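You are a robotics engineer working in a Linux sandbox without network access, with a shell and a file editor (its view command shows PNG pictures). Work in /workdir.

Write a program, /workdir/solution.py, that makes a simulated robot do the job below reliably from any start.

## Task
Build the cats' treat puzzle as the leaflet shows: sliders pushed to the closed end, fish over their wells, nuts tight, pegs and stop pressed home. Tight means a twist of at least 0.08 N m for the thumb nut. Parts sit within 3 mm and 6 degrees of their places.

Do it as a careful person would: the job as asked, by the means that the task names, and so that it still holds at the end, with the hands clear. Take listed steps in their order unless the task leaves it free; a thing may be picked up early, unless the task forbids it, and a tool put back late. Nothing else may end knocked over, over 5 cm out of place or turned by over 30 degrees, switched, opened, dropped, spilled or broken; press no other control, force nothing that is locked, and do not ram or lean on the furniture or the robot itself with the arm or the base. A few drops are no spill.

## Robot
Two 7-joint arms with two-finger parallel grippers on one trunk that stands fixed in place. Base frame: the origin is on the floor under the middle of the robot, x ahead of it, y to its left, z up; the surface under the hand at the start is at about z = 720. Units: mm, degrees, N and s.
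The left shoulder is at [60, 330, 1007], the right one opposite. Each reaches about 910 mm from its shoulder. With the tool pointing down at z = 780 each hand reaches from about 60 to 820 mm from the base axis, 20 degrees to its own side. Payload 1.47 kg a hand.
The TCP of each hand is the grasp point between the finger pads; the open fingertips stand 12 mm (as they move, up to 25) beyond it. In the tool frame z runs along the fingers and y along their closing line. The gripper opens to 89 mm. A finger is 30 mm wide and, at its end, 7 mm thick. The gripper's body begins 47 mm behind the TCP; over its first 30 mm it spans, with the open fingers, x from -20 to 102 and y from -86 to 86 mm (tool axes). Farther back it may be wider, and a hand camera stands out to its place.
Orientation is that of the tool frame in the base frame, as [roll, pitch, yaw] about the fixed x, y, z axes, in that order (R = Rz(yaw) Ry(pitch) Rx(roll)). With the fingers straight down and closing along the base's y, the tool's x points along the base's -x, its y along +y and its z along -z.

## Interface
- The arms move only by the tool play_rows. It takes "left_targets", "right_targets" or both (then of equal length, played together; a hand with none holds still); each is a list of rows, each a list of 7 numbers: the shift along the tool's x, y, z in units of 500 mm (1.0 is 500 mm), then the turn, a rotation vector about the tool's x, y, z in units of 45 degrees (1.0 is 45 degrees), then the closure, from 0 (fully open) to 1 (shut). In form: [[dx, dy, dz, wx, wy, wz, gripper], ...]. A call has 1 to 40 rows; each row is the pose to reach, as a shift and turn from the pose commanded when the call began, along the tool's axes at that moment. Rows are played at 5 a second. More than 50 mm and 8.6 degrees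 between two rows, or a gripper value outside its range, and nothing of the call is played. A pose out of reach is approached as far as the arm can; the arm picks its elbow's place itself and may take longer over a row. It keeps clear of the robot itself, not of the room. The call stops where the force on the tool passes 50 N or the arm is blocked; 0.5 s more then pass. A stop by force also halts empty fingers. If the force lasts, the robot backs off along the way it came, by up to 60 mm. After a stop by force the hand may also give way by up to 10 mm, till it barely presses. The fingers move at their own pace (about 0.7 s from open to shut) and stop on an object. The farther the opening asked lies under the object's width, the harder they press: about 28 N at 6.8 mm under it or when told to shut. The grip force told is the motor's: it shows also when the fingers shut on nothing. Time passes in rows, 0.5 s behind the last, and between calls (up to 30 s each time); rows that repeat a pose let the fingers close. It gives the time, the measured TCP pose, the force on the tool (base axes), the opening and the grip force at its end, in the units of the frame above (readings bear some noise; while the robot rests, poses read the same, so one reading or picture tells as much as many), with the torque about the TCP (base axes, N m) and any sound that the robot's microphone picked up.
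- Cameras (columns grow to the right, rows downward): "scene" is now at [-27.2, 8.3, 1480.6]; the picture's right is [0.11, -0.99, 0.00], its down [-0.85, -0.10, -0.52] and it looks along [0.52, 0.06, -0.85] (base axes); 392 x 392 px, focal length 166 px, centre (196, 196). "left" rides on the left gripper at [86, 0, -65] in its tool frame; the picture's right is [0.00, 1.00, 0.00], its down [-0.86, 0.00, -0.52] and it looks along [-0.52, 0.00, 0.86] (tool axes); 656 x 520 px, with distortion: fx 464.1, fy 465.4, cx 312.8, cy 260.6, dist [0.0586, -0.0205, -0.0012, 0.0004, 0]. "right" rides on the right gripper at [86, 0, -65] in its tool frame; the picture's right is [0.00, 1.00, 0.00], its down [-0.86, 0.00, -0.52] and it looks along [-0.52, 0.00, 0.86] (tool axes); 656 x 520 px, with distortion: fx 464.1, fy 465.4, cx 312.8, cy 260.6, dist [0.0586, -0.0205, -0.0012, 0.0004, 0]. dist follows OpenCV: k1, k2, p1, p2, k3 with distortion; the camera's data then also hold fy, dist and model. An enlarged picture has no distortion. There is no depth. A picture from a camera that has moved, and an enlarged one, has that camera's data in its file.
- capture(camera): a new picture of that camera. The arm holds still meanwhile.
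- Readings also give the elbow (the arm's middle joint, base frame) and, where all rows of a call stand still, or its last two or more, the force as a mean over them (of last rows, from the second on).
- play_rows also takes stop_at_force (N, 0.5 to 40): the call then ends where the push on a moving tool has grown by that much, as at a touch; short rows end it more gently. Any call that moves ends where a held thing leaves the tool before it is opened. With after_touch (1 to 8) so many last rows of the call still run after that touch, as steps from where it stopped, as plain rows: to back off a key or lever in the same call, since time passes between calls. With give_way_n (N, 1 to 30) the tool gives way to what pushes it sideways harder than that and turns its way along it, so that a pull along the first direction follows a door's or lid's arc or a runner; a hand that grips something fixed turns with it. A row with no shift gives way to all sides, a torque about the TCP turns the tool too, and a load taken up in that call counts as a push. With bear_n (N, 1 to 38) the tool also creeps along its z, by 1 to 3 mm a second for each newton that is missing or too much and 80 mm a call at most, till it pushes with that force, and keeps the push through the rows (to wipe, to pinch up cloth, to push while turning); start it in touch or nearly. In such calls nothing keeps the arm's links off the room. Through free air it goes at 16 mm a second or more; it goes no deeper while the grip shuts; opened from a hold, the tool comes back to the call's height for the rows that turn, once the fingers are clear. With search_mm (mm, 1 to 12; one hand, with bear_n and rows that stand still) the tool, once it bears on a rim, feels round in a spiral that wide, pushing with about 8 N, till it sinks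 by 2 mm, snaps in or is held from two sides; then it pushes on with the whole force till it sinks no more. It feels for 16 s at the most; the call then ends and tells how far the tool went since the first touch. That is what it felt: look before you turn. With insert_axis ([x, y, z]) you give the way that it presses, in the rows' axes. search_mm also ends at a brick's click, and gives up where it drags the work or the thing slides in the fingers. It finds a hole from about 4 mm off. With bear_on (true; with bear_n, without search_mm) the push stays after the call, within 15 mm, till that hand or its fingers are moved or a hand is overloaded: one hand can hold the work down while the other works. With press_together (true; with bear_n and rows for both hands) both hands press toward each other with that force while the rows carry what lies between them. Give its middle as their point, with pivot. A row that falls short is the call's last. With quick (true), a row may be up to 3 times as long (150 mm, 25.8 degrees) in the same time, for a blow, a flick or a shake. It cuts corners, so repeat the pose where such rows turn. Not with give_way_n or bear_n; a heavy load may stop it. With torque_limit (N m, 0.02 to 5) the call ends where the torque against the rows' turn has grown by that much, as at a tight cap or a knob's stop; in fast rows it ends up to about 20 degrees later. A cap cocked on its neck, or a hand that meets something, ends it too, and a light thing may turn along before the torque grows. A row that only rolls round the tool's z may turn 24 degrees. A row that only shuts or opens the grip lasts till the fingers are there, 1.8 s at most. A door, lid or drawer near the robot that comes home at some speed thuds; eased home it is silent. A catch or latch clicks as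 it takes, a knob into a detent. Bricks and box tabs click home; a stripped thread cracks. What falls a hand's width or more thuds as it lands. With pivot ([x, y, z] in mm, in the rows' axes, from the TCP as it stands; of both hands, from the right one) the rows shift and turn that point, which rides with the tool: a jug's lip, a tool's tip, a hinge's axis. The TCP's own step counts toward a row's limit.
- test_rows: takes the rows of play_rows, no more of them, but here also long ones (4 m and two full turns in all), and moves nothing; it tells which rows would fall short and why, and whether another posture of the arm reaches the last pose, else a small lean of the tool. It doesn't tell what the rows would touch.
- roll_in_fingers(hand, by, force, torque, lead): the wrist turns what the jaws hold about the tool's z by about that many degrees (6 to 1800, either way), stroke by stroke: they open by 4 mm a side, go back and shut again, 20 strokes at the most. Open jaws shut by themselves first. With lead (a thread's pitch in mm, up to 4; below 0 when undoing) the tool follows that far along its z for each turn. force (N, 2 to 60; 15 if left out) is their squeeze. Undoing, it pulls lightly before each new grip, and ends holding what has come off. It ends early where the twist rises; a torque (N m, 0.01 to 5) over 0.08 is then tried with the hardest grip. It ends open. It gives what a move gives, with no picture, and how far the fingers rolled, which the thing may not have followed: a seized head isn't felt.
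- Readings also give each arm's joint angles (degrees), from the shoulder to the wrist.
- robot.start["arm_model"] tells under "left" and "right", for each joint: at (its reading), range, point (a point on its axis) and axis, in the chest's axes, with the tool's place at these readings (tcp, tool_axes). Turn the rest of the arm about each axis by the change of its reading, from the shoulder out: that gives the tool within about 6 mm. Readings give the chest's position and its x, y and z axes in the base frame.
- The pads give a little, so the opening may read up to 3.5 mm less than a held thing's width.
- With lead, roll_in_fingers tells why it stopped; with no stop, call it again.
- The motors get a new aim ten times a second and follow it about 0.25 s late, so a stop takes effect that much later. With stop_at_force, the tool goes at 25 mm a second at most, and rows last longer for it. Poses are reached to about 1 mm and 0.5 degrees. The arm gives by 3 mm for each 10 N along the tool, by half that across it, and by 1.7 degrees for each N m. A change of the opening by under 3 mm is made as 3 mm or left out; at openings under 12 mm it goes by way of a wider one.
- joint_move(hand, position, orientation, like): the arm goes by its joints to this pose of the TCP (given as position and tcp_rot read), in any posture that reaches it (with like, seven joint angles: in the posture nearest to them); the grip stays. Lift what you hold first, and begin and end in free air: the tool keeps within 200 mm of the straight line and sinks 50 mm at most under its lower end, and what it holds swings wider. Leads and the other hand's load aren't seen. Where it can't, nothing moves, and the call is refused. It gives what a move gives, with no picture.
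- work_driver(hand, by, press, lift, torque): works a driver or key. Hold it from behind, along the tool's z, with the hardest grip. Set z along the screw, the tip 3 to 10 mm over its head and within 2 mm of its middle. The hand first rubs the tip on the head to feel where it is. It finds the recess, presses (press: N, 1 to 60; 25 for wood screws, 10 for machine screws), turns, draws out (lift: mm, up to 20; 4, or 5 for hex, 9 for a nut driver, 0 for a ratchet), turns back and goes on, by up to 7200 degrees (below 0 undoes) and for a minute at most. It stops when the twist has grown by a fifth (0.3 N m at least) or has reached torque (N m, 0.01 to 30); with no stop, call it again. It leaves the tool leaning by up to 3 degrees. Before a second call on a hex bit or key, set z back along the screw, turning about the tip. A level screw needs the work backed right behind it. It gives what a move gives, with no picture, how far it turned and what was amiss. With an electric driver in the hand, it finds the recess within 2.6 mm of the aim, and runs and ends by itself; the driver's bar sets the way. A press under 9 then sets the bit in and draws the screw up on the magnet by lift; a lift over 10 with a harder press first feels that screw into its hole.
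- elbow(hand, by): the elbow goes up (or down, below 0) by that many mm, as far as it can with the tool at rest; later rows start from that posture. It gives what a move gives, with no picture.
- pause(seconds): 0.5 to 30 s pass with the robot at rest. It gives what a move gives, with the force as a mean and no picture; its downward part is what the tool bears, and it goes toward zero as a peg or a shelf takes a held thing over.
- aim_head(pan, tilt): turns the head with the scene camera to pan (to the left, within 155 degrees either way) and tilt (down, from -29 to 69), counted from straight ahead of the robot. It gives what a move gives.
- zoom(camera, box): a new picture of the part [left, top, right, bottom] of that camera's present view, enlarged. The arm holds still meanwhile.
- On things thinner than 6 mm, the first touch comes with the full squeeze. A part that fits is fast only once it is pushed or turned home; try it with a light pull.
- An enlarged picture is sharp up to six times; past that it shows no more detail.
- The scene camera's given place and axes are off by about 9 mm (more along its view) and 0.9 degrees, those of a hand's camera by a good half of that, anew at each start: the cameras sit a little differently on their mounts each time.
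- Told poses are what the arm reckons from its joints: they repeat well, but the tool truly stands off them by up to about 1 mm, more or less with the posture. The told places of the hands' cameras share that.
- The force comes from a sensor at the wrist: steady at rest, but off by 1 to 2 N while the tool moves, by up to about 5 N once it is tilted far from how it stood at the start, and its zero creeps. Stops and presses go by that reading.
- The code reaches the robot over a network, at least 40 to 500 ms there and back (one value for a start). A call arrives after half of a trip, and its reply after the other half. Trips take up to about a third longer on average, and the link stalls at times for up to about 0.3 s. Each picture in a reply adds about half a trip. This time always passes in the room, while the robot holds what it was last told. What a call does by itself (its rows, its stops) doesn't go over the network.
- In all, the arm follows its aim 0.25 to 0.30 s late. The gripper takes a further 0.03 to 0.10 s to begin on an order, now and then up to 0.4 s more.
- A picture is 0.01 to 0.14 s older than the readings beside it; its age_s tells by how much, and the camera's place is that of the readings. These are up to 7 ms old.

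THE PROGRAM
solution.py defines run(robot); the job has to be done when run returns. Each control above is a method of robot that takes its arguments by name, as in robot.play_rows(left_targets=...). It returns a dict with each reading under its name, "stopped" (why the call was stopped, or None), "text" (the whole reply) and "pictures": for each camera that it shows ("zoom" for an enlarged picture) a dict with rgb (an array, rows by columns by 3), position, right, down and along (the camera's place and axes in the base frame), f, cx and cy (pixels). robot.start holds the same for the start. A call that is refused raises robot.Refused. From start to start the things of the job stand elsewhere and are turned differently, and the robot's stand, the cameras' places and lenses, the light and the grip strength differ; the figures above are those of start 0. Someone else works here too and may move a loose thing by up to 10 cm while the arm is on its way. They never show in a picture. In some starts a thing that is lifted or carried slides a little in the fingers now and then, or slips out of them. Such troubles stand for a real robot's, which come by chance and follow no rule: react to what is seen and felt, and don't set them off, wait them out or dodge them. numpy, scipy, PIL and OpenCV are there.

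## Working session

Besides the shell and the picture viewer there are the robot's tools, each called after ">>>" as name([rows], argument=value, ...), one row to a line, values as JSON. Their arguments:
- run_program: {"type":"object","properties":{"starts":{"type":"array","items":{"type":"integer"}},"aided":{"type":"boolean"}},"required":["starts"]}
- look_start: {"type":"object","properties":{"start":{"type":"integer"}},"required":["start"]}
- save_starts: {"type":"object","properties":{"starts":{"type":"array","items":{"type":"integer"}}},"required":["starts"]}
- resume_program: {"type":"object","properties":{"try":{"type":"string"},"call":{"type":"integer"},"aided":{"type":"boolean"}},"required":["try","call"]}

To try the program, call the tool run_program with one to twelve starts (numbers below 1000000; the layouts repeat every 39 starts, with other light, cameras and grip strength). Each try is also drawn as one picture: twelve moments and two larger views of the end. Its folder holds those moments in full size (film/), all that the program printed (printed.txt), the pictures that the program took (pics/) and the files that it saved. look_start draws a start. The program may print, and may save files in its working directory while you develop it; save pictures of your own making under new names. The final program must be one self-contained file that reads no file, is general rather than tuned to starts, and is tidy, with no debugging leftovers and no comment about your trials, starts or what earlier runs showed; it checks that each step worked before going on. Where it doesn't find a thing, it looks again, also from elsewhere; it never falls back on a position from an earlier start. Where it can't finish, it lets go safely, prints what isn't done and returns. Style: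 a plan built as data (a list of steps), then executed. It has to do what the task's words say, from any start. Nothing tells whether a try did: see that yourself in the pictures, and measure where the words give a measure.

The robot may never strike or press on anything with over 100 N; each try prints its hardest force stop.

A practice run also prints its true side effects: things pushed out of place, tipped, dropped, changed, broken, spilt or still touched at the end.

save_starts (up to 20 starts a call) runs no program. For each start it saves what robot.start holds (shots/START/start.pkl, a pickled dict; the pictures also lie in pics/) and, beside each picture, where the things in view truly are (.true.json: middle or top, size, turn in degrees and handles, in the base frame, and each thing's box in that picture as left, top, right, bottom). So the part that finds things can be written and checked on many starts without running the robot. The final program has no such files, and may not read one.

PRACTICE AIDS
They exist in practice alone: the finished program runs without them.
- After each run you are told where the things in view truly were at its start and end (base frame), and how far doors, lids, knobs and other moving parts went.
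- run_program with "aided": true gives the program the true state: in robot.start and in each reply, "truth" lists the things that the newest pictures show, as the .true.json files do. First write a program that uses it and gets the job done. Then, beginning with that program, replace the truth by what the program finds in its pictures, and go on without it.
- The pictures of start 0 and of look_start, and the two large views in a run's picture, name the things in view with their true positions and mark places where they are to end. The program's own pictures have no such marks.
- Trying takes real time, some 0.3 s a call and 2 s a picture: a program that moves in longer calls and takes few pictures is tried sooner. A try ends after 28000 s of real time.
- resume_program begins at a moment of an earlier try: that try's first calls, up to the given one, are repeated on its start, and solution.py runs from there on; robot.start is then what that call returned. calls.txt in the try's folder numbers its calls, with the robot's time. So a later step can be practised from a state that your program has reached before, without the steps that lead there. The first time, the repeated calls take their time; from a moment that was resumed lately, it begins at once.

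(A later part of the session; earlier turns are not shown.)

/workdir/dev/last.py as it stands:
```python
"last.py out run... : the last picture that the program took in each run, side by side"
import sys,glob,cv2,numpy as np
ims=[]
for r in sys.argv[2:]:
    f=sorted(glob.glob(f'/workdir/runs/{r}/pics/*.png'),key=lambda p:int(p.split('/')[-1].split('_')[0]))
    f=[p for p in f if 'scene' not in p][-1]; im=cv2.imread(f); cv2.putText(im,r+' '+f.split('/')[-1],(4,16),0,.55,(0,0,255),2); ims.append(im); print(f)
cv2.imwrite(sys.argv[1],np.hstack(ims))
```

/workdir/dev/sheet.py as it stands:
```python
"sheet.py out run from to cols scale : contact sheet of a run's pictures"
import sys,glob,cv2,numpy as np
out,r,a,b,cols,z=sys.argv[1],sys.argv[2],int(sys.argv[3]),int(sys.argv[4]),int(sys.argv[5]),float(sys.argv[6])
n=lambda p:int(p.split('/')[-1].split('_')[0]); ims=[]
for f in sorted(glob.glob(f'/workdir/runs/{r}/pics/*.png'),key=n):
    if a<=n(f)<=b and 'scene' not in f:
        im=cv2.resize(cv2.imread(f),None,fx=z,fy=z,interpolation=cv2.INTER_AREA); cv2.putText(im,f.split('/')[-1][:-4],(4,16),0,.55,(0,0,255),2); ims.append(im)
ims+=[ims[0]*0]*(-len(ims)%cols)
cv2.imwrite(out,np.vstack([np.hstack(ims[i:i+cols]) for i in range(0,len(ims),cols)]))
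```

View /workdir/tmp/s1.png

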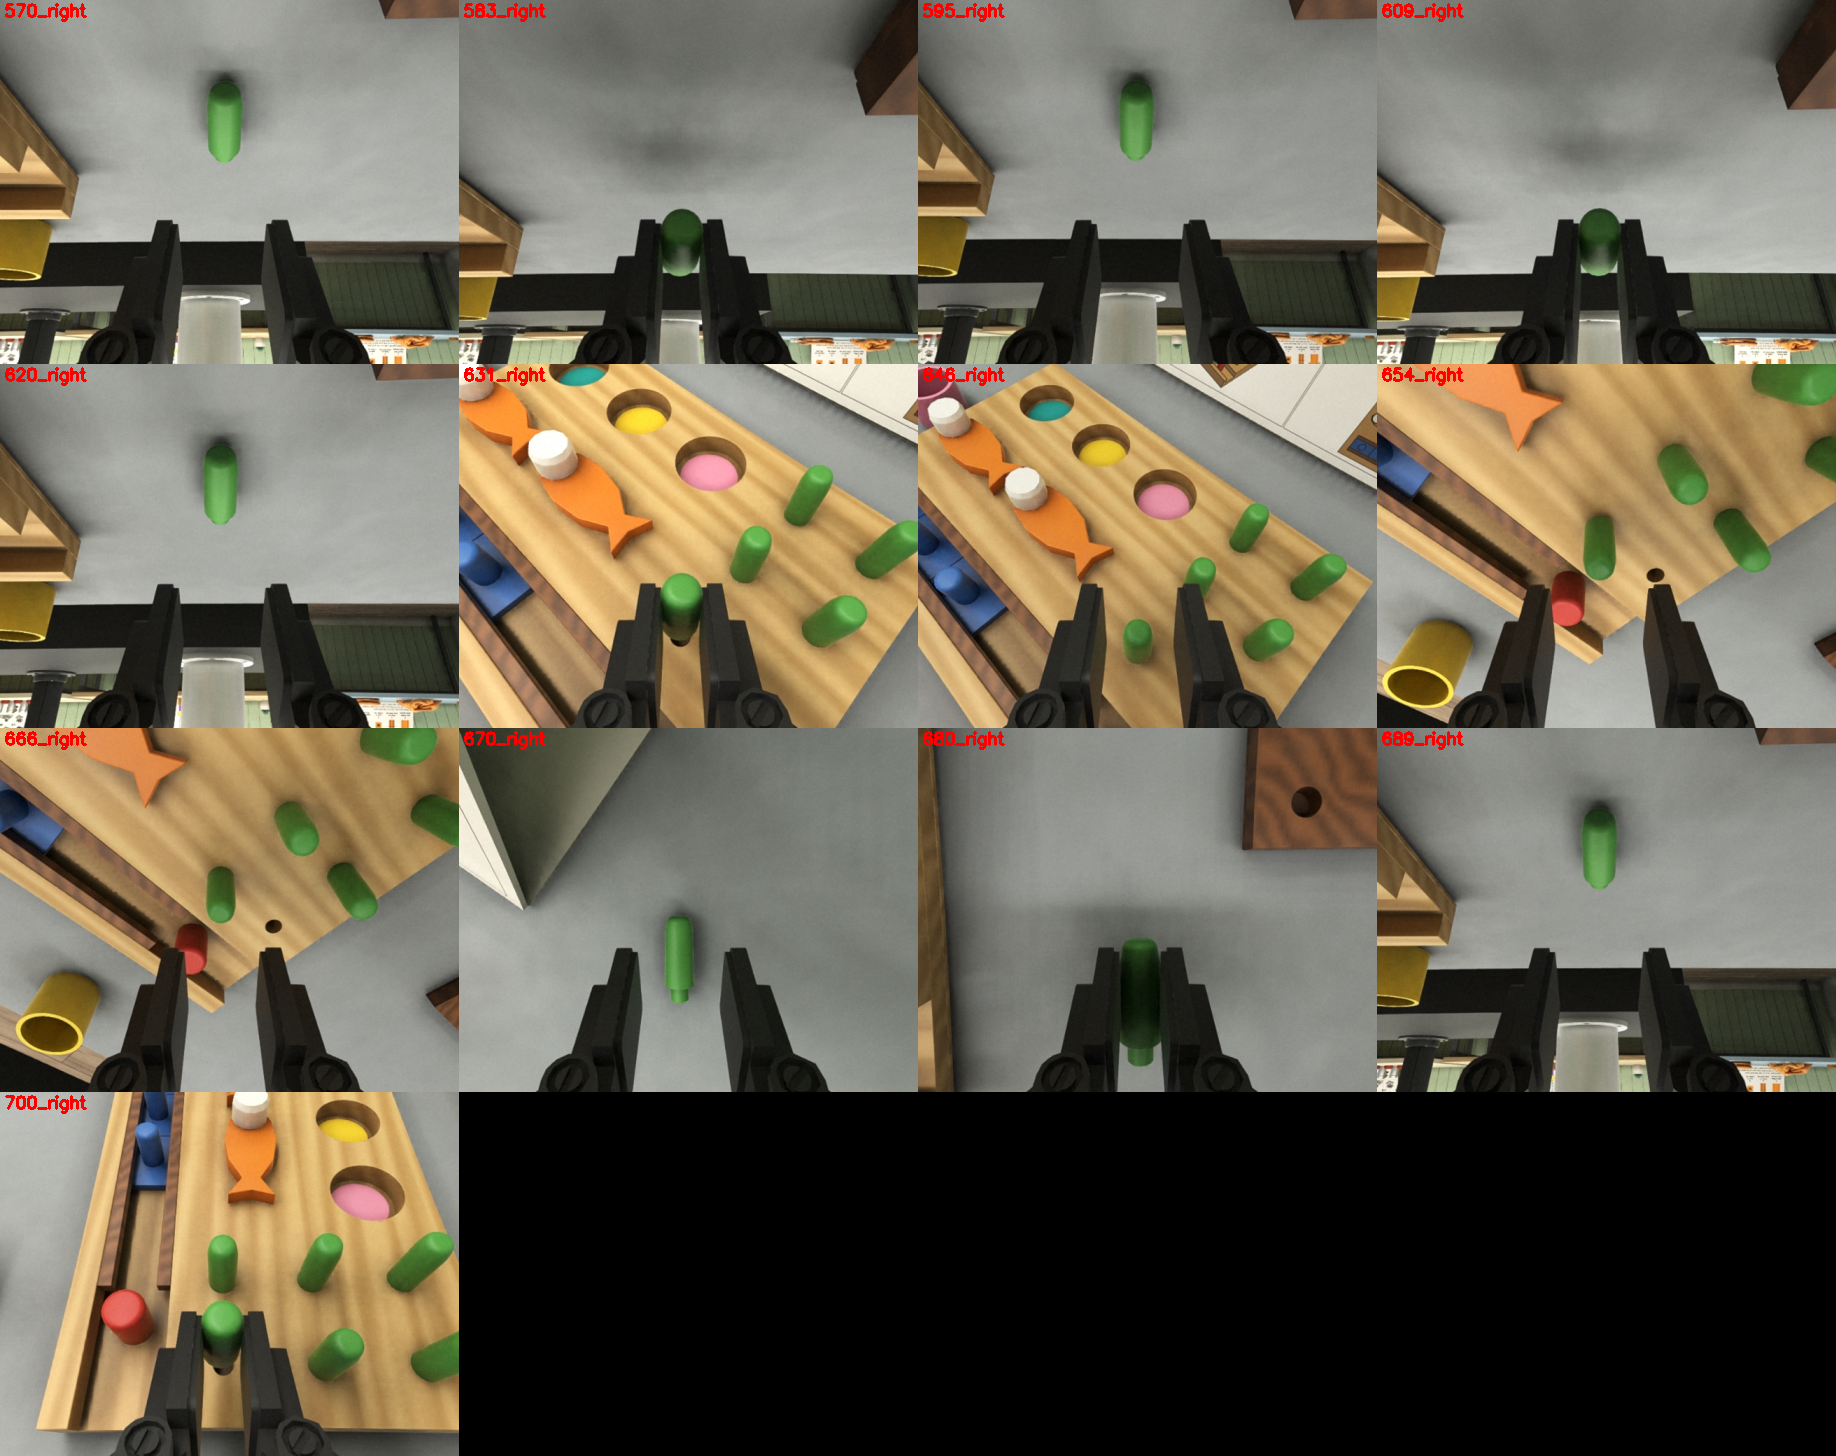

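View /workdir/runs/037_start349/film.png

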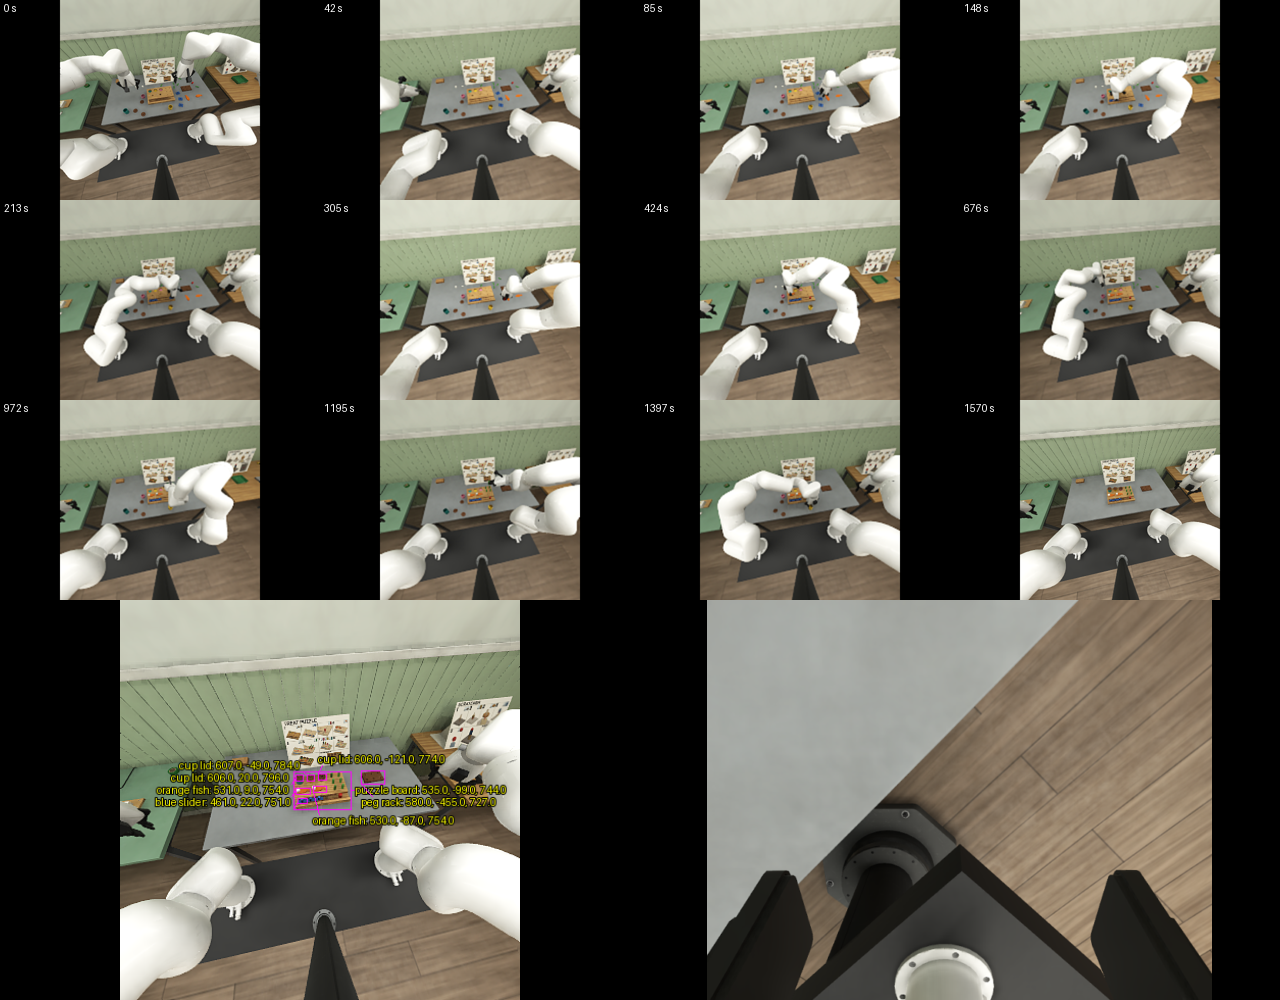

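>>> run_program(starts=[336,343,345,350])

```text
start 336: the program ran to its end; ended at 1556 s after 894 calls; force stops 1, the hardest at 50 N; side effects: none; picture: runs/038_start336/film.png
truly, at the start (base frame, mm): puzzle board middle [620.0, 0.0, 744.0], turned -90.0 degrees; blue slider middle [436.0, -219.0, 736.0], turned -72.0 degrees; blue slider middle [539.0, -266.0, 736.0], turned -62.0 degrees; blue slider middle [616.0, -207.0, 736.0], turned -88.0 degrees; teal cup middle [735.0, 232.0, 747.0], turned -108.0 degrees; cup lid middle [449.0, 233.0, 733.0], turned -87.0 degrees; yellow cup middle [593.0, 389.0, 741.0], turned -36.0 degrees; cup lid middle [519.0, 313.0, 733.0], turned -79.0 degrees; pink cup middle [460.0, -117.0, 736.0], turned -86.0 degrees; cup lid middle [597.0, 219.0, 733.0], turned -102.0 degrees; orange fish middle [446.0, -313.0, 725.0], turned -58.0 degrees; orange fish middle [529.0, -386.0, 725.0], turned -84.0 degrees; green peg middle [873.0, -321.0, 728.0], turned -97.0 degrees; green peg middle [793.0, -401.0, 728.0], turned -6.0 degrees; green peg middle [774.0, -322.0, 728.0], turned 132.0 degrees; green peg middle [764.0, -197.0, 728.0], turned 78.0 degrees
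truly, at the end (base frame, mm): puzzle board middle [618.0, 0.0, 744.0], turned -89.0 degrees; blue slider middle [543.0, 19.0, 751.0], turned -89.0 degrees; blue slider middle [542.0, 69.0, 751.0], turned -89.0 degrees; blue slider middle [541.0, 119.0, 751.0], turned -89.0 degrees; teal cup middle [686.0, 121.0, 762.0], turned -120.0 degrees; cup lid middle [688.0, 52.0, 784.0], turned -160.0 degrees; yellow cup middle [687.0, 52.0, 756.0], turned -25.0 degrees; cup lid middle [689.0, -18.0, 774.0], turned -53.0 degrees; pink cup middle [689.0, -19.0, 751.0], turned -165.0 degrees; cup lid middle [686.0, 121.0, 796.0], turned -117.0 degrees; orange fish middle [613.0, 13.0, 754.0], turned -89.0 degrees; orange fish middle [612.0, 108.0, 754.0], turned -89.0 degrees; green peg middle [594.0, -85.0, 764.0], turned -43.0 degrees; green peg middle [595.0, -132.0, 764.0], turned -133.0 degrees; green peg middle [694.0, -84.0, 764.0], turned -149.0 degrees; green peg middle [645.0, -131.0, 764.0], turned -178.0 degrees
stop pressed home: the right hand did not arrive: stopped in row 8 (right hand): the held thing left the tool; the commanded pose is now the measured one
fish 1 over its well: the fish was not gripped
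peg 6 pressed home: the right hand did not arrive: stopped in row 5 (right hand): the held thing left the tool; the commanded pose is now the measured one
The puzzle is built.

start 343: the program ran to its end; ended at 1320 s after 697 calls; force stops 0; side effects: none; picture: runs/038_start343/film.png
truly, at the start (base frame, mm): puzzle board middle [533.0, 83.0, 744.0], turned 88.0 degrees; blue slider middle [382.0, -147.0, 736.0], turned -77.0 degrees; blue slider middle [494.0, -170.0, 736.0], turned -79.0 degrees; blue slider middle [581.0, -130.0, 736.0], turned -103.0 degrees; teal cup middle [376.0, 307.0, 747.0], turned 116.0 degrees; cup lid middle [474.0, 308.0, 733.0], turned -40.0 degrees; yellow cup middle [657.0, 504.0, 741.0], turned -151.0 degrees; cup lid middle [585.0, 316.0, 733.0], turned -61.0 degrees; pink cup middle [499.0, 542.0, 736.0], turned -176.0 degrees; cup lid middle [678.0, 416.0, 733.0], turned -94.0 degrees; orange fish middle [407.0, -314.0, 725.0], turned 42.0 degrees; orange fish middle [509.0, -268.0, 725.0], turned 47.0 degrees; green peg middle [800.0, -198.0, 728.0], turned 125.0 degrees; green peg middle [734.0, -213.0, 728.0], turned -3.0 degrees; green peg middle [670.0, -145.0, 728.0], turned -4.0 degrees; green peg middle [698.0, -59.0, 728.0], turned -144.0 degrees
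truly, at the end (base frame, mm): puzzle board middle [534.0, 83.0, 744.0], turned 88.0 degrees; blue slider middle [608.0, 61.0, 751.0], turned -92.0 degrees; blue slider middle [605.0, 11.0, 751.0], turned -92.0 degrees; blue slider middle [604.0, -39.0, 751.0], turned -92.0 degrees; teal cup middle [459.0, -35.0, 762.0], turned 55.0 degrees; cup lid middle [459.0, -35.0, 796.0], turned -87.0 degrees; yellow cup middle [462.0, 35.0, 756.0], turned 178.0 degrees; cup lid middle [462.0, 34.0, 784.0], turned -123.0 degrees; pink cup middle [464.0, 105.0, 751.0], turned 91.0 degrees; cup lid middle [464.0, 104.0, 774.0], turned -141.0 degrees; orange fish middle [539.0, 71.0, 754.0], turned 88.0 degrees; orange fish middle [535.0, -24.0, 754.0], turned 88.0 degrees; green peg middle [512.0, 169.0, 764.0], turned -154.0 degrees; green peg middle [463.0, 218.0, 764.0], turned -167.0 degrees; green peg middle [513.0, 216.0, 765.0], turned -176.0 degrees; green peg middle [563.0, 214.0, 764.0], turned 47.0 degrees
The puzzle is built.

start 345: the program ran to its end; ended at 1403 s after 669 calls; force stops 0; side effects: none; picture: runs/038_start345/film.png
truly, at the start (base frame, mm): puzzle board middle [481.0, 49.0, 744.0], turned 176.0 degrees; blue slider middle [331.0, -120.0, 736.0], turned -104.0 degrees; blue slider middle [443.0, -166.0, 736.0], turned -91.0 degrees; blue slider middle [504.0, -130.0, 736.0], turned -87.0 degrees; teal cup middle [574.0, 500.0, 747.0], turned -85.0 degrees; cup lid middle [455.0, 480.0, 733.0], turned -117.0 degrees; yellow cup middle [371.0, 315.0, 741.0], turned 29.0 degrees; cup lid middle [477.0, 321.0, 733.0], turned -81.0 degrees; pink cup middle [612.0, 240.0, 736.0], turned 47.0 degrees; cup lid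 middle [626.0, 324.0, 733.0], turned -102.0 degrees; orange fish middle [353.0, -226.0, 725.0], turned -167.0 degrees; orange fish middle [451.0, -256.0, 725.0], turned -88.0 degrees; green peg middle [706.0, -329.0, 728.0], turned 27.0 degrees; green peg middle [771.0, -123.0, 728.0], turned 166.0 degrees; green peg middle [561.0, -134.0, 728.0], turned 55.0 degrees; green peg middle [615.0, -117.0, 728.0], turned -72.0 degrees
truly, at the end (base frame, mm): puzzle board middle [481.0, 49.0, 744.0], turned 176.0 degrees; blue slider middle [606.0, 116.0, 751.0], turned -4.0 degrees; blue slider middle [506.0, 123.0, 751.0], turned -4.0 degrees; blue slider middle [556.0, 120.0, 751.0], turned -4.0 degrees; teal cup middle [596.0, -29.0, 762.0], turned -164.0 degrees; cup lid middle [455.0, -19.0, 774.0], turned -123.0 degrees; yellow cup middle [527.0, -24.0, 756.0], turned 55.0 degrees; cup lid middle [527.0, -24.0, 784.0], turned -86.0 degrees; pink cup middle [456.0, -19.0, 751.0], turned 30.0 degrees; cup lid middle [597.0, -30.0, 796.0], turned -137.0 degrees; orange fish middle [493.0, 54.0, 754.0], turned 176.0 degrees; orange fish middle [589.0, 47.0, 754.0], turned 176.0 degrees; green peg middle [344.0, -16.0, 765.0], turned -98.0 degrees; green peg middle [391.0, -20.0, 764.0], turned -121.0 degrees; green peg middle [351.0, 83.0, 764.0], turned 126.0 degrees; green peg middle [398.0, 80.0, 764.0], turned 116.0 degrees
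lid on the pink cup: the left hand did not arrive: stopped in row 14 (left hand): the held thing left the tool; the commanded pose is now the measured one
The puzzle is built.

start 350: the program ran to its end; ended at 1594 s after 730 calls; force stops 0; side effects: none; picture: runs/038_start350/film.png
truly, at the start (base frame, mm): puzzle board middle [536.0, 32.0, 744.0], turned -108.0 degrees; blue slider middle [389.0, -209.0, 736.0], turned -87.0 degrees; blue slider middle [490.0, -199.0, 736.0], turned -97.0 degrees; blue slider middle [601.0, -219.0, 736.0], turned -4.0 degrees; teal cup middle [706.0, 268.0, 747.0], turned -63.0 degrees; cup lid middle [539.0, 379.0, 733.0], turned -63.0 degrees; yellow cup middle [455.0, 401.0, 741.0], turned -66.0 degrees; cup lid middle [392.0, 285.0, 733.0], turned -65.0 degrees; pink cup middle [626.0, 396.0, 736.0], turned 20.0 degrees; cup lid middle [514.0, 294.0, 733.0], turned -112.0 degrees; orange fish middle [399.0, -463.0, 725.0], turned -97.0 degrees; orange fish middle [431.0, -362.0, 725.0], turned -79.0 degrees; green peg middle [829.0, -279.0, 728.0], turned 0.0 degrees; green peg middle [747.0, -89.0, 728.0], turned 47.0 degrees; green peg middle [586.0, -455.0, 728.0], turned 11.0 degrees; green peg middle [509.0, -295.0, 728.0], turned -37.0 degrees
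truly, at the end (base frame, mm): puzzle board middle [536.0, 32.0, 744.0], turned -108.0 degrees; blue slider middle [486.0, 121.0, 751.0], turned -108.0 degrees; blue slider middle [502.0, 169.0, 751.0], turned -108.0 degrees; blue slider middle [471.0, 74.0, 751.0], turned 72.0 degrees; teal cup middle [640.0, 125.0, 762.0], turned -65.0 degrees; cup lid middle [596.0, -9.0, 774.0], turned -81.0 degrees; yellow cup middle [619.0, 58.0, 756.0], turned -54.0 degrees; cup lid middle [619.0, 59.0, 784.0], turned -84.0 degrees; cup lid middle [641.0, 125.0, 796.0], turned -146.0 degrees; orange fish middle [535.0, 46.0, 754.0], turned -108.0 degrees; orange fish middle [564.0, 136.0, 754.0], turned -110.0 degrees; green peg middle [472.0, -86.0, 764.0], turned -152.0 degrees; green peg middle [486.0, -41.0, 765.0], turned 119.0 degrees; green peg middle [534.0, -56.0, 764.0], turned 103.0 degrees; green peg middle [582.0, -72.0, 764.0], turned -92.0 degrees; green peg middle [567.0, -116.0, 764.0], turned 178.0 degrees
peg 1 pressed home: the right hand found no way to its goal
peg 3 pressed home: the right hand found no way to its goal
The puzzle is built.
```

```bash
cd /workdir; python dev/last.py tmp/s1.png 038_start336 038_start343 >/dev/null; python dev/last.py tmp/s2.png 038_start345 038_start350 > /dev/null; python -c "
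import cv2,numpy as np
cv2.imwrite('tmp/s1.png',np.vstack([cv2.imread('tmp/s1.png'),cv2.imread('tmp/s2.png')]))"
```

```text
(no output)
```

View /workdir/tmp/s1.png

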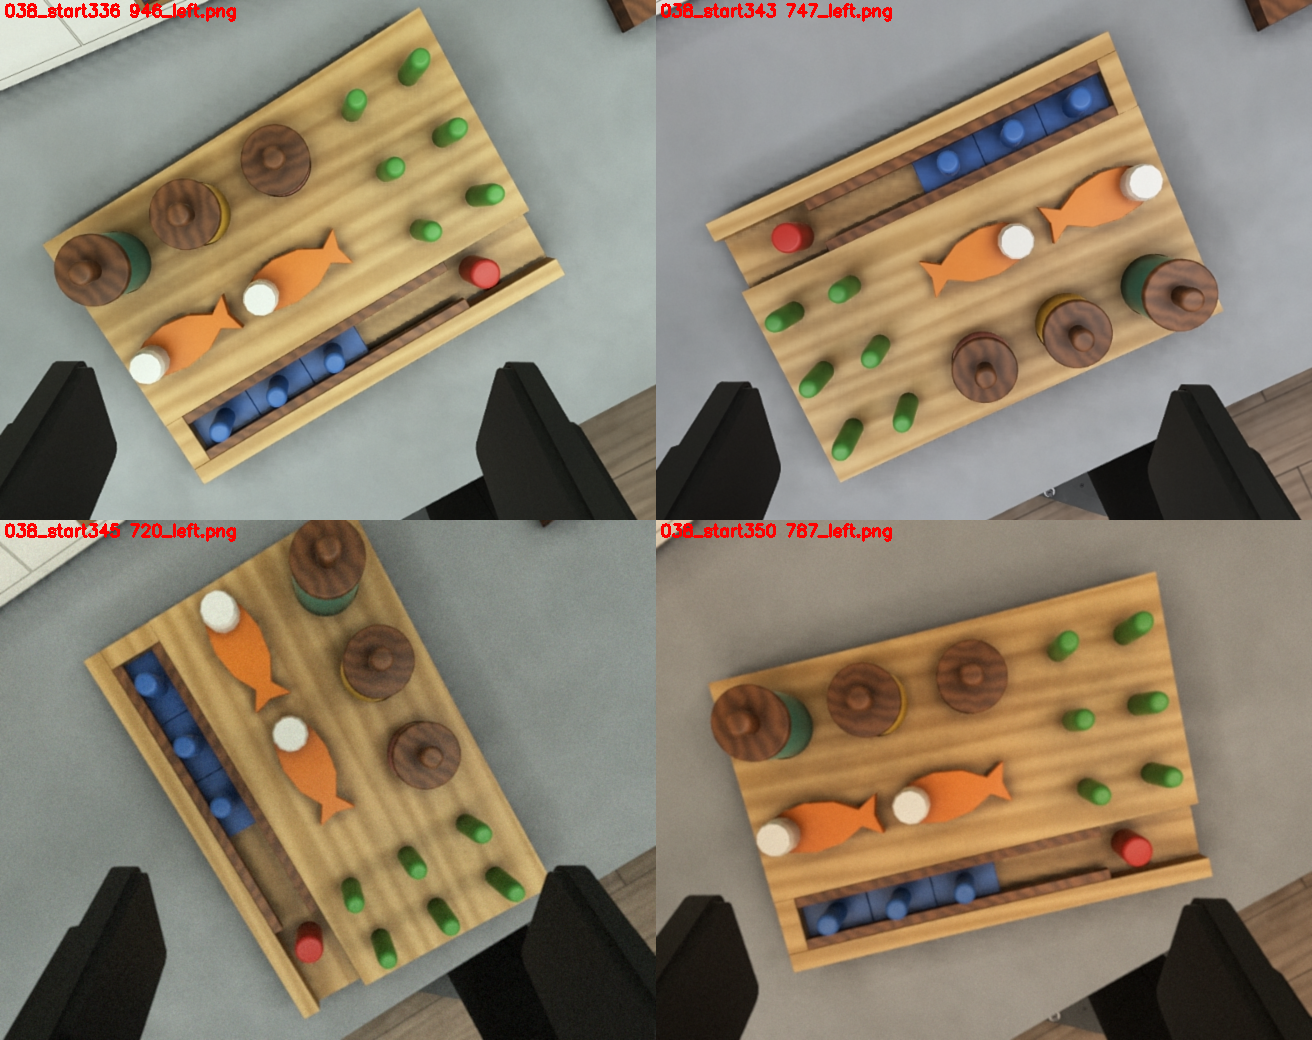

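```bash
cd /workdir && grep -n "PIN_PROUD.*=\|BOARD_TOP.*=" src/b_shapes.py; grep -v "play_rows$\|test_rows$\|capture$" runs/038_start336/calls.txt | tr '\n' ';'; ls runs/038_start336/pics | grep png | awk -F_ '$1>130 && $1<420' | tr '\n' ' '; python dev/sheet.py tmp/s1.png 038_start336 125 400 7 0.42
```

```text
25:BOARD_TOP = 29.0
42:PIN_PROUD = 4.0
3 8.8 s joint_move;9 18.6 s joint_move;22 34.4 s joint_move;192 310.8 s joint_move;339 517.5 s joint_move;360 601.3 s roll_in_fingers;362 678.0 s roll_in_fingers;406 788.5 s roll_in_fingers;408 864.5 s roll_in_fingers;417 878.6 s joint_move;421 888.6 s joint_move;431 904.6 s joint_move;556 1060.1 s joint_move;615 1137.5 s joint_move;681 1228.1 s joint_move;894 1555.8 s joint_move;137_right.png 146_right.png 156_right.png 168_right.png 171_right.png 174_right.png 178_right.png 181_right.png 184_right.png 188_right.png 191_right.png 195_right.png 203_right.png 213_right.png 223_right.png 233_right.png 242_right.png 284_right.png 303_right.png 304_right.png 307_right.png 318_right.png 321_right.png 324_right.png 328_right.png 331_right.png 334_right.png 337_right.png 346_right.png 351_right.png 354_right.png 363_right.png 368_right.png 371_right.png 374_right.png 381_left.png 389_left.png 401_left.png 406_left.png 409_left.png 412_left.png 
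```

View /workdir/tmp/s1.png

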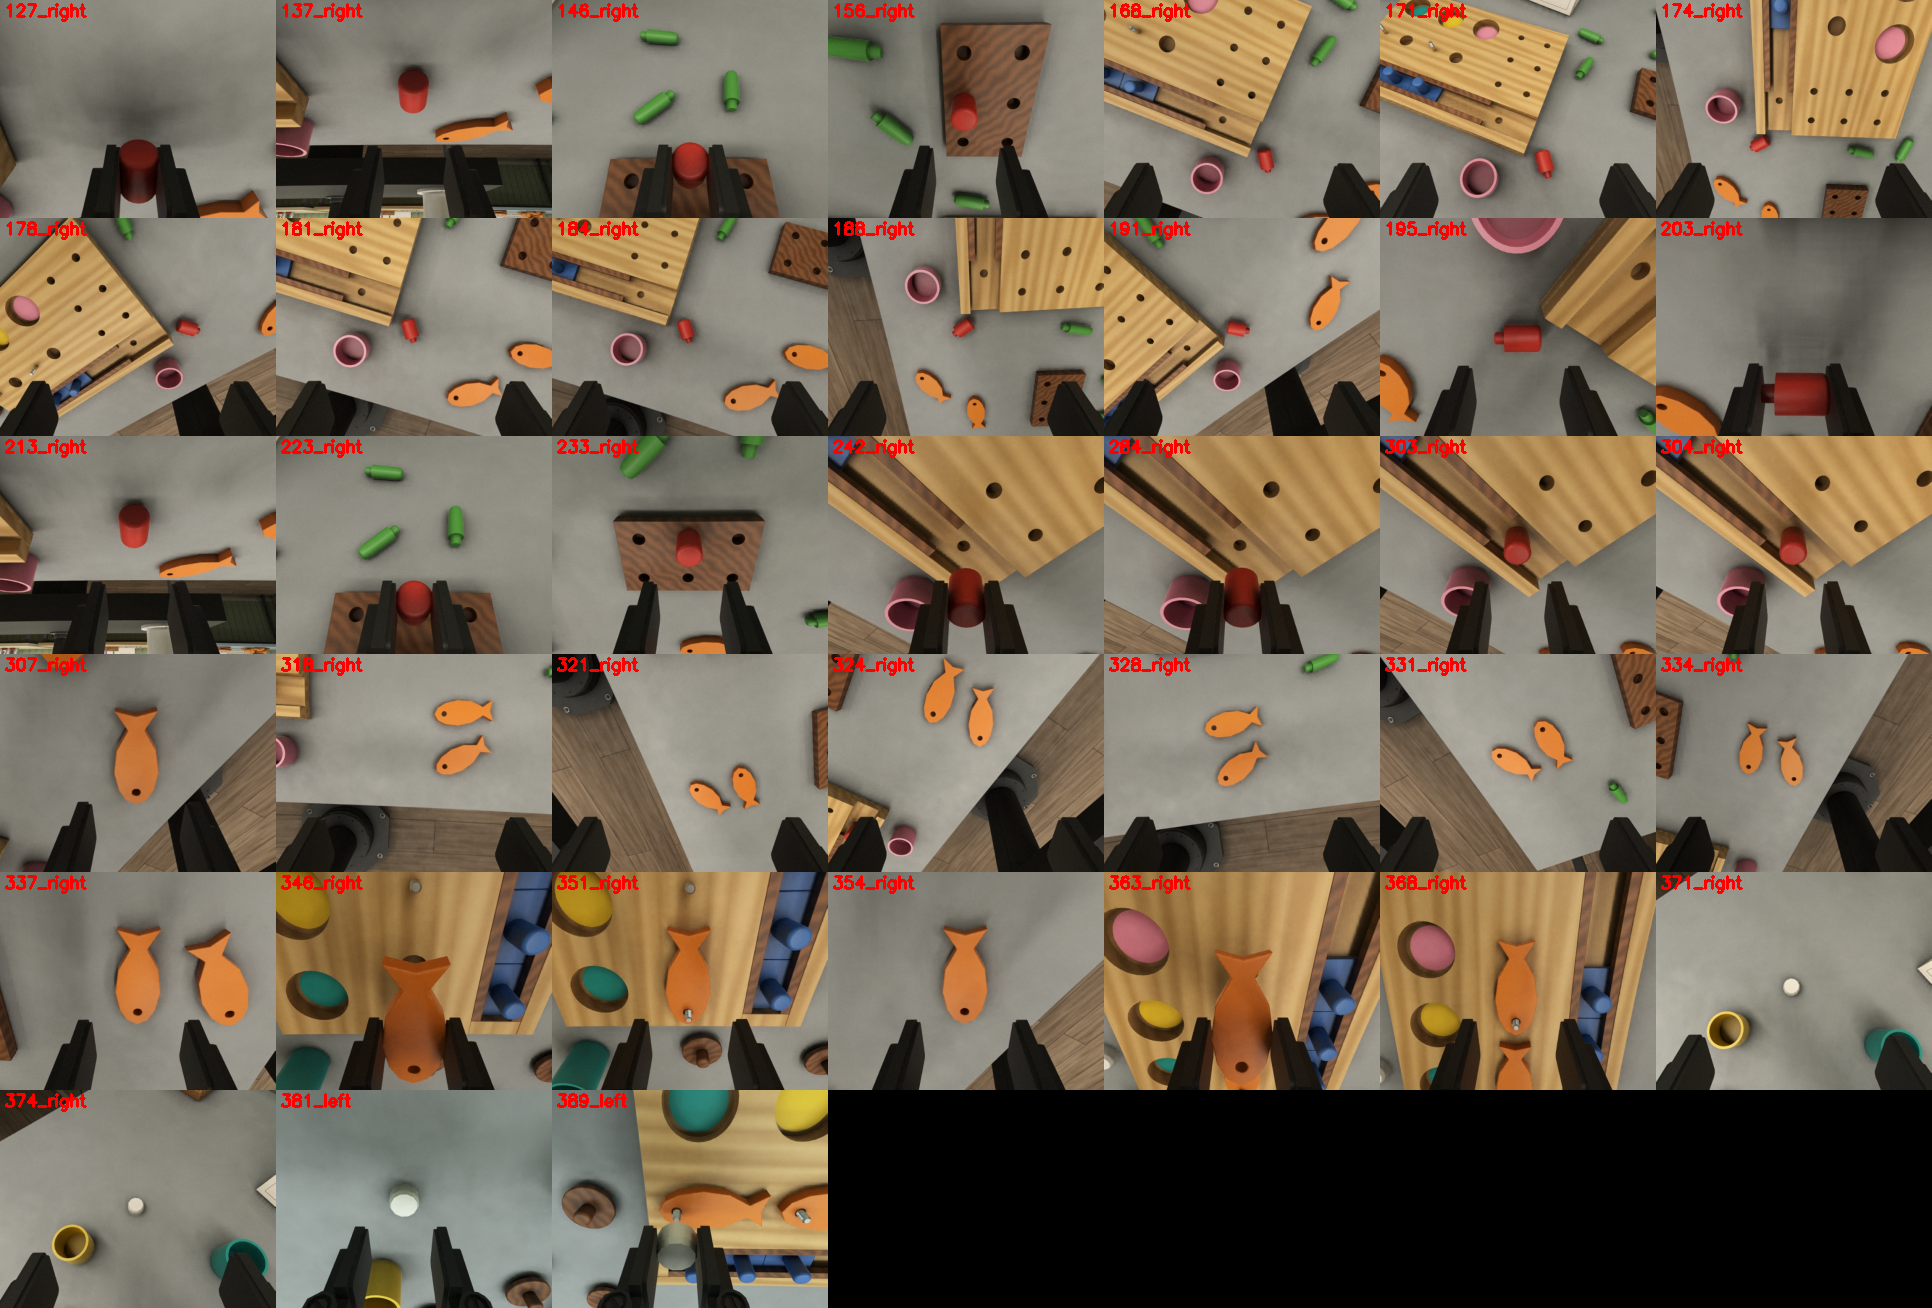

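>>> run_program(starts=[318,325,326,339])

```text
start 318: the program ran to its end; ended at 1590 s after 774 calls; force stops 2, the hardest at 50 N; side effects: none; picture: runs/039_start318/film.png
truly, at the start (base frame, mm): puzzle board middle [455.0, -12.0, 744.0], turned -85.0 degrees; blue slider middle [283.0, -90.0, 736.0], turned -111.0 degrees; blue slider middle [390.0, -225.0, 736.0], turned -94.0 degrees; blue slider middle [460.0, -242.0, 736.0], turned -152.0 degrees; teal cup middle [300.0, 201.0, 747.0], turned -17.0 degrees; cup lid middle [292.0, 338.0, 733.0], turned -37.0 degrees; yellow cup middle [284.0, 52.0, 741.0], turned 125.0 degrees; cup lid middle [402.0, 212.0, 733.0], turned -61.0 degrees; pink cup middle [401.0, 402.0, 736.0], turned -44.0 degrees; cup lid middle [508.0, 268.0, 733.0], turned -128.0 degrees; orange fish middle [310.0, -334.0, 725.0], turned -98.0 degrees; orange fish middle [443.0, -360.0, 725.0], turned -102.0 degrees; green peg middle [538.0, -255.0, 728.0], turned -178.0 degrees; green peg middle [730.0, -337.0, 728.0], turned -49.0 degrees; green peg middle [698.0, -233.0, 728.0], turned -65.0 degrees; green peg middle [646.0, -255.0, 728.0], turned -116.0 degrees
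truly, at the end (base frame, mm): puzzle board middle [454.0, -8.0, 744.0], turned -86.0 degrees; blue slider middle [374.0, 56.0, 751.0], turned -86.0 degrees; blue slider middle [371.0, 106.0, 751.0], turned -86.0 degrees; blue slider middle [378.0, 6.0, 751.0], turned -86.0 degrees; teal cup middle [515.0, 117.0, 762.0], turned -43.0 degrees; cup lid middle [526.0, -24.0, 774.0], turned -33.0 degrees; yellow cup middle [521.0, 47.0, 756.0], turned 68.0 degrees; cup lid middle [516.0, 117.0, 796.0], turned -87.0 degrees; pink cup middle [525.0, -24.0, 751.0], turned -115.0 degrees; cup lid middle [521.0, 48.0, 784.0], turned -138.0 degrees; orange fish middle [441.0, 98.0, 754.0], turned -86.0 degrees; orange fish middle [448.0, 4.0, 754.0], turned -86.0 degrees; red stop middle [387.0, -121.0, 745.0], turned 103.0 degrees; thumb nut middle [446.0, 31.0, 768.0], turned -170.0 degrees; thumb nut middle [439.0, 126.0, 768.0], turned -149.0 degrees; peg rack middle [530.0, -355.0, 727.0], turned -90.0 degrees
slider 2 at the closed end: the slider stopped 5 mm off its place
peg 3 pressed home: the right hand did not arrive: stopped (right hand): the held thing left the tool; the commanded pose is now the measured one
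peg 5 pressed home: the right hand did not arrive: stopped in row 4 (right hand): the held thing left the tool; the commanded pose is now the measured one
The puzzle is built.

start 325: the program ran to its end; ended at 1515 s after 753 calls; force stops 0; side effects: none; picture: runs/039_start325/film.png
truly, at the start (base frame, mm): puzzle board middle [481.0, 113.0, 744.0], turned 91.0 degrees; blue slider middle [358.0, -125.0, 736.0], turned -73.0 degrees; blue slider middle [429.0, -168.0, 736.0], turned -70.0 degrees; blue slider middle [500.0, -137.0, 736.0], turned -107.0 degrees; teal cup middle [465.0, 552.0, 747.0], turned 100.0 degrees; cup lid middle [333.0, 420.0, 733.0], turned -72.0 degrees; yellow cup middle [345.0, 498.0, 741.0], turned 178.0 degrees; cup lid middle [472.0, 456.0, 733.0], turned -73.0 degrees; pink cup middle [442.0, 324.0, 736.0], turned 158.0 degrees; cup lid middle [645.0, 327.0, 733.0], turned 141.0 degrees; orange fish middle [456.0, -359.0, 725.0], turned 64.0 degrees; orange fish middle [394.0, -252.0, 725.0], turned -167.0 degrees; green peg middle [679.0, 56.0, 728.0], turned 42.0 degrees; green peg middle [686.0, -267.0, 728.0], turned -18.0 degrees; green peg middle [692.0, -63.0, 728.0], turned -115.0 degrees; green peg middle [663.0, -352.0, 728.0], turned 126.0 degrees
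truly, at the end (base frame, mm): puzzle board middle [481.0, 113.0, 744.0], turned 90.0 degrees; blue slider middle [556.0, 94.0, 751.0], turned -89.0 degrees; blue slider middle [556.0, 44.0, 751.0], turned -89.0 degrees; blue slider middle [558.0, -6.0, 751.0], turned -89.0 degrees; teal cup middle [412.0, -8.0, 762.0], turned -19.0 degrees; cup lid middle [412.0, 63.0, 784.0], turned -146.0 degrees; yellow cup middle [412.0, 63.0, 756.0], turned 104.0 degrees; cup lid middle [411.0, 133.0, 774.0], turned -103.0 degrees; pink cup middle [411.0, 133.0, 751.0], turned 128.0 degrees; cup lid middle [413.0, -8.0, 796.0], turned 81.0 degrees; orange fish middle [486.0, 101.0, 754.0], turned 90.0 degrees; orange fish middle [487.0, 6.0, 754.0], turned 90.0 degrees; green peg middle [405.0, 244.0, 764.0], turned -137.0 degrees; green peg middle [405.0, 197.0, 764.0], turned -100.0 degrees; green peg middle [505.0, 198.0, 764.0], turned -123.0 degrees; green peg middle [505.0, 245.0, 764.0], turned -149.0 degrees
peg 1 pressed home: the right hand did not arrive: stopped in row 3 (right hand): the held thing left the tool; the commanded pose is now the measured one
The puzzle is built.

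start 326: the program ran to its end; ended at 2003 s after 1065 calls; force stops 0; side effects: treat peg5 on the floor; picture: runs/039_start326/film.png
truly, at the start (base frame, mm): puzzle board middle [464.0, 101.0, 744.0], turned -90.0 degrees; blue slider middle [279.0, -58.0, 736.0], turned 79.0 degrees; blue slider middle [395.0, -158.0, 736.0], turned -91.0 degrees; blue slider middle [453.0, -119.0, 736.0], turned -92.0 degrees; teal cup middle [424.0, 490.0, 747.0], turned -167.0 degrees; cup lid middle [319.0, 401.0, 733.0], turned -160.0 degrees; yellow cup middle [278.0, 308.0, 741.0], turned 177.0 degrees; cup lid middle [465.0, 327.0, 733.0], turned -74.0 degrees; pink cup middle [296.0, 195.0, 736.0], turned -111.0 degrees; cup lid middle [534.0, 413.0, 733.0], turned -90.0 degrees; orange fish middle [309.0, -217.0, 725.0], turned -65.0 degrees; orange fish middle [404.0, -270.0, 725.0], turned -96.0 degrees; green peg middle [650.0, -65.0, 728.0], turned 20.0 degrees; green peg middle [748.0, -85.0, 728.0], turned -147.0 degrees; green peg middle [691.0, -302.0, 728.0], turned 168.0 degrees; green peg middle [569.0, -114.0, 728.0], turned -93.0 degrees
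truly, at the end (base frame, mm): puzzle board middle [463.0, 103.0, 744.0], turned -90.0 degrees; blue slider middle [387.0, 222.0, 751.0], turned 90.0 degrees; blue slider middle [388.0, 172.0, 751.0], turned -90.0 degrees; blue slider middle [388.0, 122.0, 751.0], turned -90.0 degrees; teal cup middle [424.0, 490.0, 747.0], turned -167.0 degrees; cup lid middle [319.0, 401.0, 733.0], turned -160.0 degrees; yellow cup middle [278.0, 308.0, 741.0], turned 177.0 degrees; cup lid middle [465.0, 327.0, 733.0], turned -74.0 degrees; pink cup middle [296.0, 195.0, 736.0], turned -111.0 degrees; cup lid middle [534.0, 413.0, 733.0], turned -90.0 degrees; orange fish middle [457.0, 209.0, 754.0], turned -89.0 degrees; orange fish middle [457.0, 115.0, 754.0], turned -92.0 degrees; thumb nut middle [457.0, 238.0, 768.0], turned -170.0 degrees; thumb nut middle [457.0, 143.0, 768.0], turned 12.0 degrees
slider 1 at the closed end: the slider was not gripped
peg 3 pressed home: the right hand found no way to its goal
peg 3 pressed home: the right hand found no way to its goal
peg 5 pressed home: the right hand did not arrive: stopped (right hand): the held thing left the tool; the commanded pose is now the measured one
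peg 6 pressed home: no peg was found
peg 6 pressed home: no peg was found
peg 6 pressed home: no peg was found
peg 6 pressed home: no peg was found
peg 6 pressed home: no peg was found
peg 6 pressed home: no peg was found
peg 6 pressed home: no peg was found
peg 6 pressed home: no peg was found
Not done: peg 6 pressed home; teal cup in its recess; yellow cup in its recess; pink cup in its recess; lid on the teal cup; lid on the yellow cup; lid on the pink cup; sliders still at the closed end; lid on the teal cup still; lid on the yellow cup still; lid on the pink cup still

start 339: the program ran to its end; ended at 1950 s after 924 calls; force stops 0; side effects: none; picture: runs/039_start339/film.png
truly, at the start (base frame, mm): puzzle board middle [562.0, 35.0, 744.0], turned -88.0 degrees; blue slider middle [386.0, -165.0, 736.0], turned -77.0 degrees; blue slider middle [496.0, -227.0, 736.0], turned -81.0 degrees; blue slider middle [575.0, -180.0, 736.0], turned -88.0 degrees; teal cup middle [581.0, 465.0, 747.0], turned 103.0 degrees; cup lid middle [410.0, 389.0, 733.0], turned -113.0 degrees; yellow cup middle [511.0, 266.0, 741.0], turned 72.0 degrees; cup lid middle [392.0, 275.0, 733.0], turned -72.0 degrees; pink cup middle [394.0, 123.0, 736.0], turned 164.0 degrees; cup lid middle [702.0, 349.0, 733.0], turned -110.0 degrees; orange fish middle [394.0, -292.0, 725.0], turned -157.0 degrees; orange fish middle [481.0, -336.0, 725.0], turned -100.0 degrees; green peg middle [716.0, -242.0, 728.0], turned 55.0 degrees; green peg middle [819.0, -206.0, 728.0], turned -13.0 degrees; green peg middle [753.0, -351.0, 728.0], turned 136.0 degrees; green peg middle [746.0, -67.0, 728.0], turned -56.0 degrees
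truly, at the end (base frame, mm): puzzle board middle [561.0, 35.0, 744.0], turned -88.0 degrees; blue slider middle [486.0, 53.0, 751.0], turned -88.0 degrees; blue slider middle [484.0, 103.0, 751.0], turned -88.0 degrees; blue slider middle [482.0, 153.0, 751.0], turned -88.0 degrees; teal cup middle [627.0, 158.0, 762.0], turned 60.0 degrees; cup lid middle [632.0, 19.0, 774.0], turned 144.0 degrees; yellow cup middle [629.0, 88.0, 756.0], turned 156.0 degrees; cup lid middle [629.0, 89.0, 784.0], turned -101.0 degrees; pink cup middle [632.0, 18.0, 751.0], turned 106.0 degrees; cup lid middle [627.0, 159.0, 796.0], turned -123.0 degrees; orange fish middle [555.0, 48.0, 754.0], turned -88.0 degrees; orange fish middle [552.0, 143.0, 754.0], turned -88.0 degrees; green peg middle [590.0, -96.0, 764.0], turned -132.0 degrees; green peg middle [538.0, -50.0, 764.0], turned -154.0 degrees; green peg middle [640.0, -94.0, 764.0], turned -77.0 degrees; green peg middle [588.0, -49.0, 764.0], turned -175.0 degrees
fish 1 over its well: the fish was not gripped
yellow cup in its recess: the left hand did not arrive: stopped in row 3 (left hand): the held thing left the tool; the commanded pose is now the measured one
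lid on the teal cup: the left hand did not arrive: stopped in row 7 (left hand): the held thing left the tool; the commanded pose is now the measured one
The puzzle is built.
```

```bash
cd /workdir; python dev/last.py tmp/s1.png 039_start318 039_start325 039_start339; grep -v "play_rows$\|test_rows$\|capture$" runs/039_start326/calls.txt | tr '\n' ';'; ls runs/039_start326/pics | grep png | awk -F_ '$1>520' | sort -n | tr '\n' ' '
```

```text
/workdir/runs/039_start318/pics/827_right.png
/workdir/runs/039_start325/pics/805_left.png
/workdir/runs/039_start339/pics/985_left.png
13 38.4 s joint_move;23 52.2 s joint_move;167 315.2 s joint_move;222 451.7 s roll_in_fingers;224 520.9 s roll_in_fingers;226 541.2 s roll_in_fingers;264 655.7 s roll_in_fingers;266 724.5 s roll_in_fingers;268 744.8 s roll_in_fingers;333 863.6 s joint_move;373 920.5 s joint_move;374 922.2 s joint_move;383 941.2 s joint_move;384 942.8 s joint_move;398 967.5 s joint_move;408 991.2 s joint_move;409 993.6 s joint_move;415 1005.3 s joint_move;416 1007.2 s joint_move;460 1081.0 s joint_move;502 1144.1 s joint_move;519 1177.2 s joint_move;610 1326.2 s joint_move;640 1373.9 s joint_move;643 1380.0 s joint_move;522_right.png 523_right.png 528_right.png 537_right.png 546_right.png 558_right.png 561_right.png 564_right.png 567_right.png 576_left.png 584_left.png 593_left.png 601_left.png 612_left.png 618_left.png 631_left.png 634_left.png 637_left.png 640_left.png 643_left.png 646_left.png 649_left.png 653_left.png 656_left.png 659_left.png 665_right.png 668_right.png 671_right.png 674_right.png 677_right.png 680_right.png 683_right.png 686_right.png 689_right.png 699_right.png 702_right.png 705_right.png 708_right.png 711_right.png 714_right.png 717_right.png 720_right.png 723_right.png 728_left.png 731_left.png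 734_left.png 737_left.png 740_left.png 743_left.png 746_left.png 750_left.png 753_left.png 760_left.png 763_left.png 766_left.png 769_left.png 772_left.png 775_left.png 778_left.png 781_left.png 784_left.png 789_right.png 792_right.png 795_right.png 798_right.png 802_right.png 805_right.png 808_right.png 811_right.png 814_right.png 821_right.png 824_right.png 827_right.png 830_right.png 833_right.png 836_right.png 839_right.png 842_right.png 845_right.png 850_left.png 854_left.png 857_left.png 860_left.png 863_left.png 866_left.png 869_left.png 872_left.png 875_left.png 882_left.png 885_left.png 888_left.png 891_left.png 894_left.png 897_left.png 900_left.png 903_left.png 906_left.png 912_right.png 915_right.png 918_right.png 921_right.png 924_right.png 927_right.png 930_right.png 933_right.png 936_right.png 943_right.png 946_right.png 949_right.png 952_right.png 955_right.png 958_right.png 961_right.png 964_right.png 967_right.png 972_left.png 976_left.png 979_left.png 982_left.png 985_left.png 988_left.png 991_left.png 994_left.png 997_left.png 1004_left.png 1007_left.png 1010_left.png 1013_left.png 1016_left.png 1019_left.png 1022_left.png 1025_left.png 1028_left.png 1033_right.png 1036_right.png 1039_right.png 1043_right.png 1046_right.png 1049_right.png 1052_right.png 1055_right.png 1058_right.png 1065_right.png 1068_right.png 1071_right.png 1074_right.png 1077_right.png 1080_right.png 1083_right.png 1086_right.png 1089_right.png 1094_left.png 1097_left.png 1100_left.png 1103_left.png 1106_left.png 1109_left.png 1113_left.png 1116_left.png 1119_left.png 
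```

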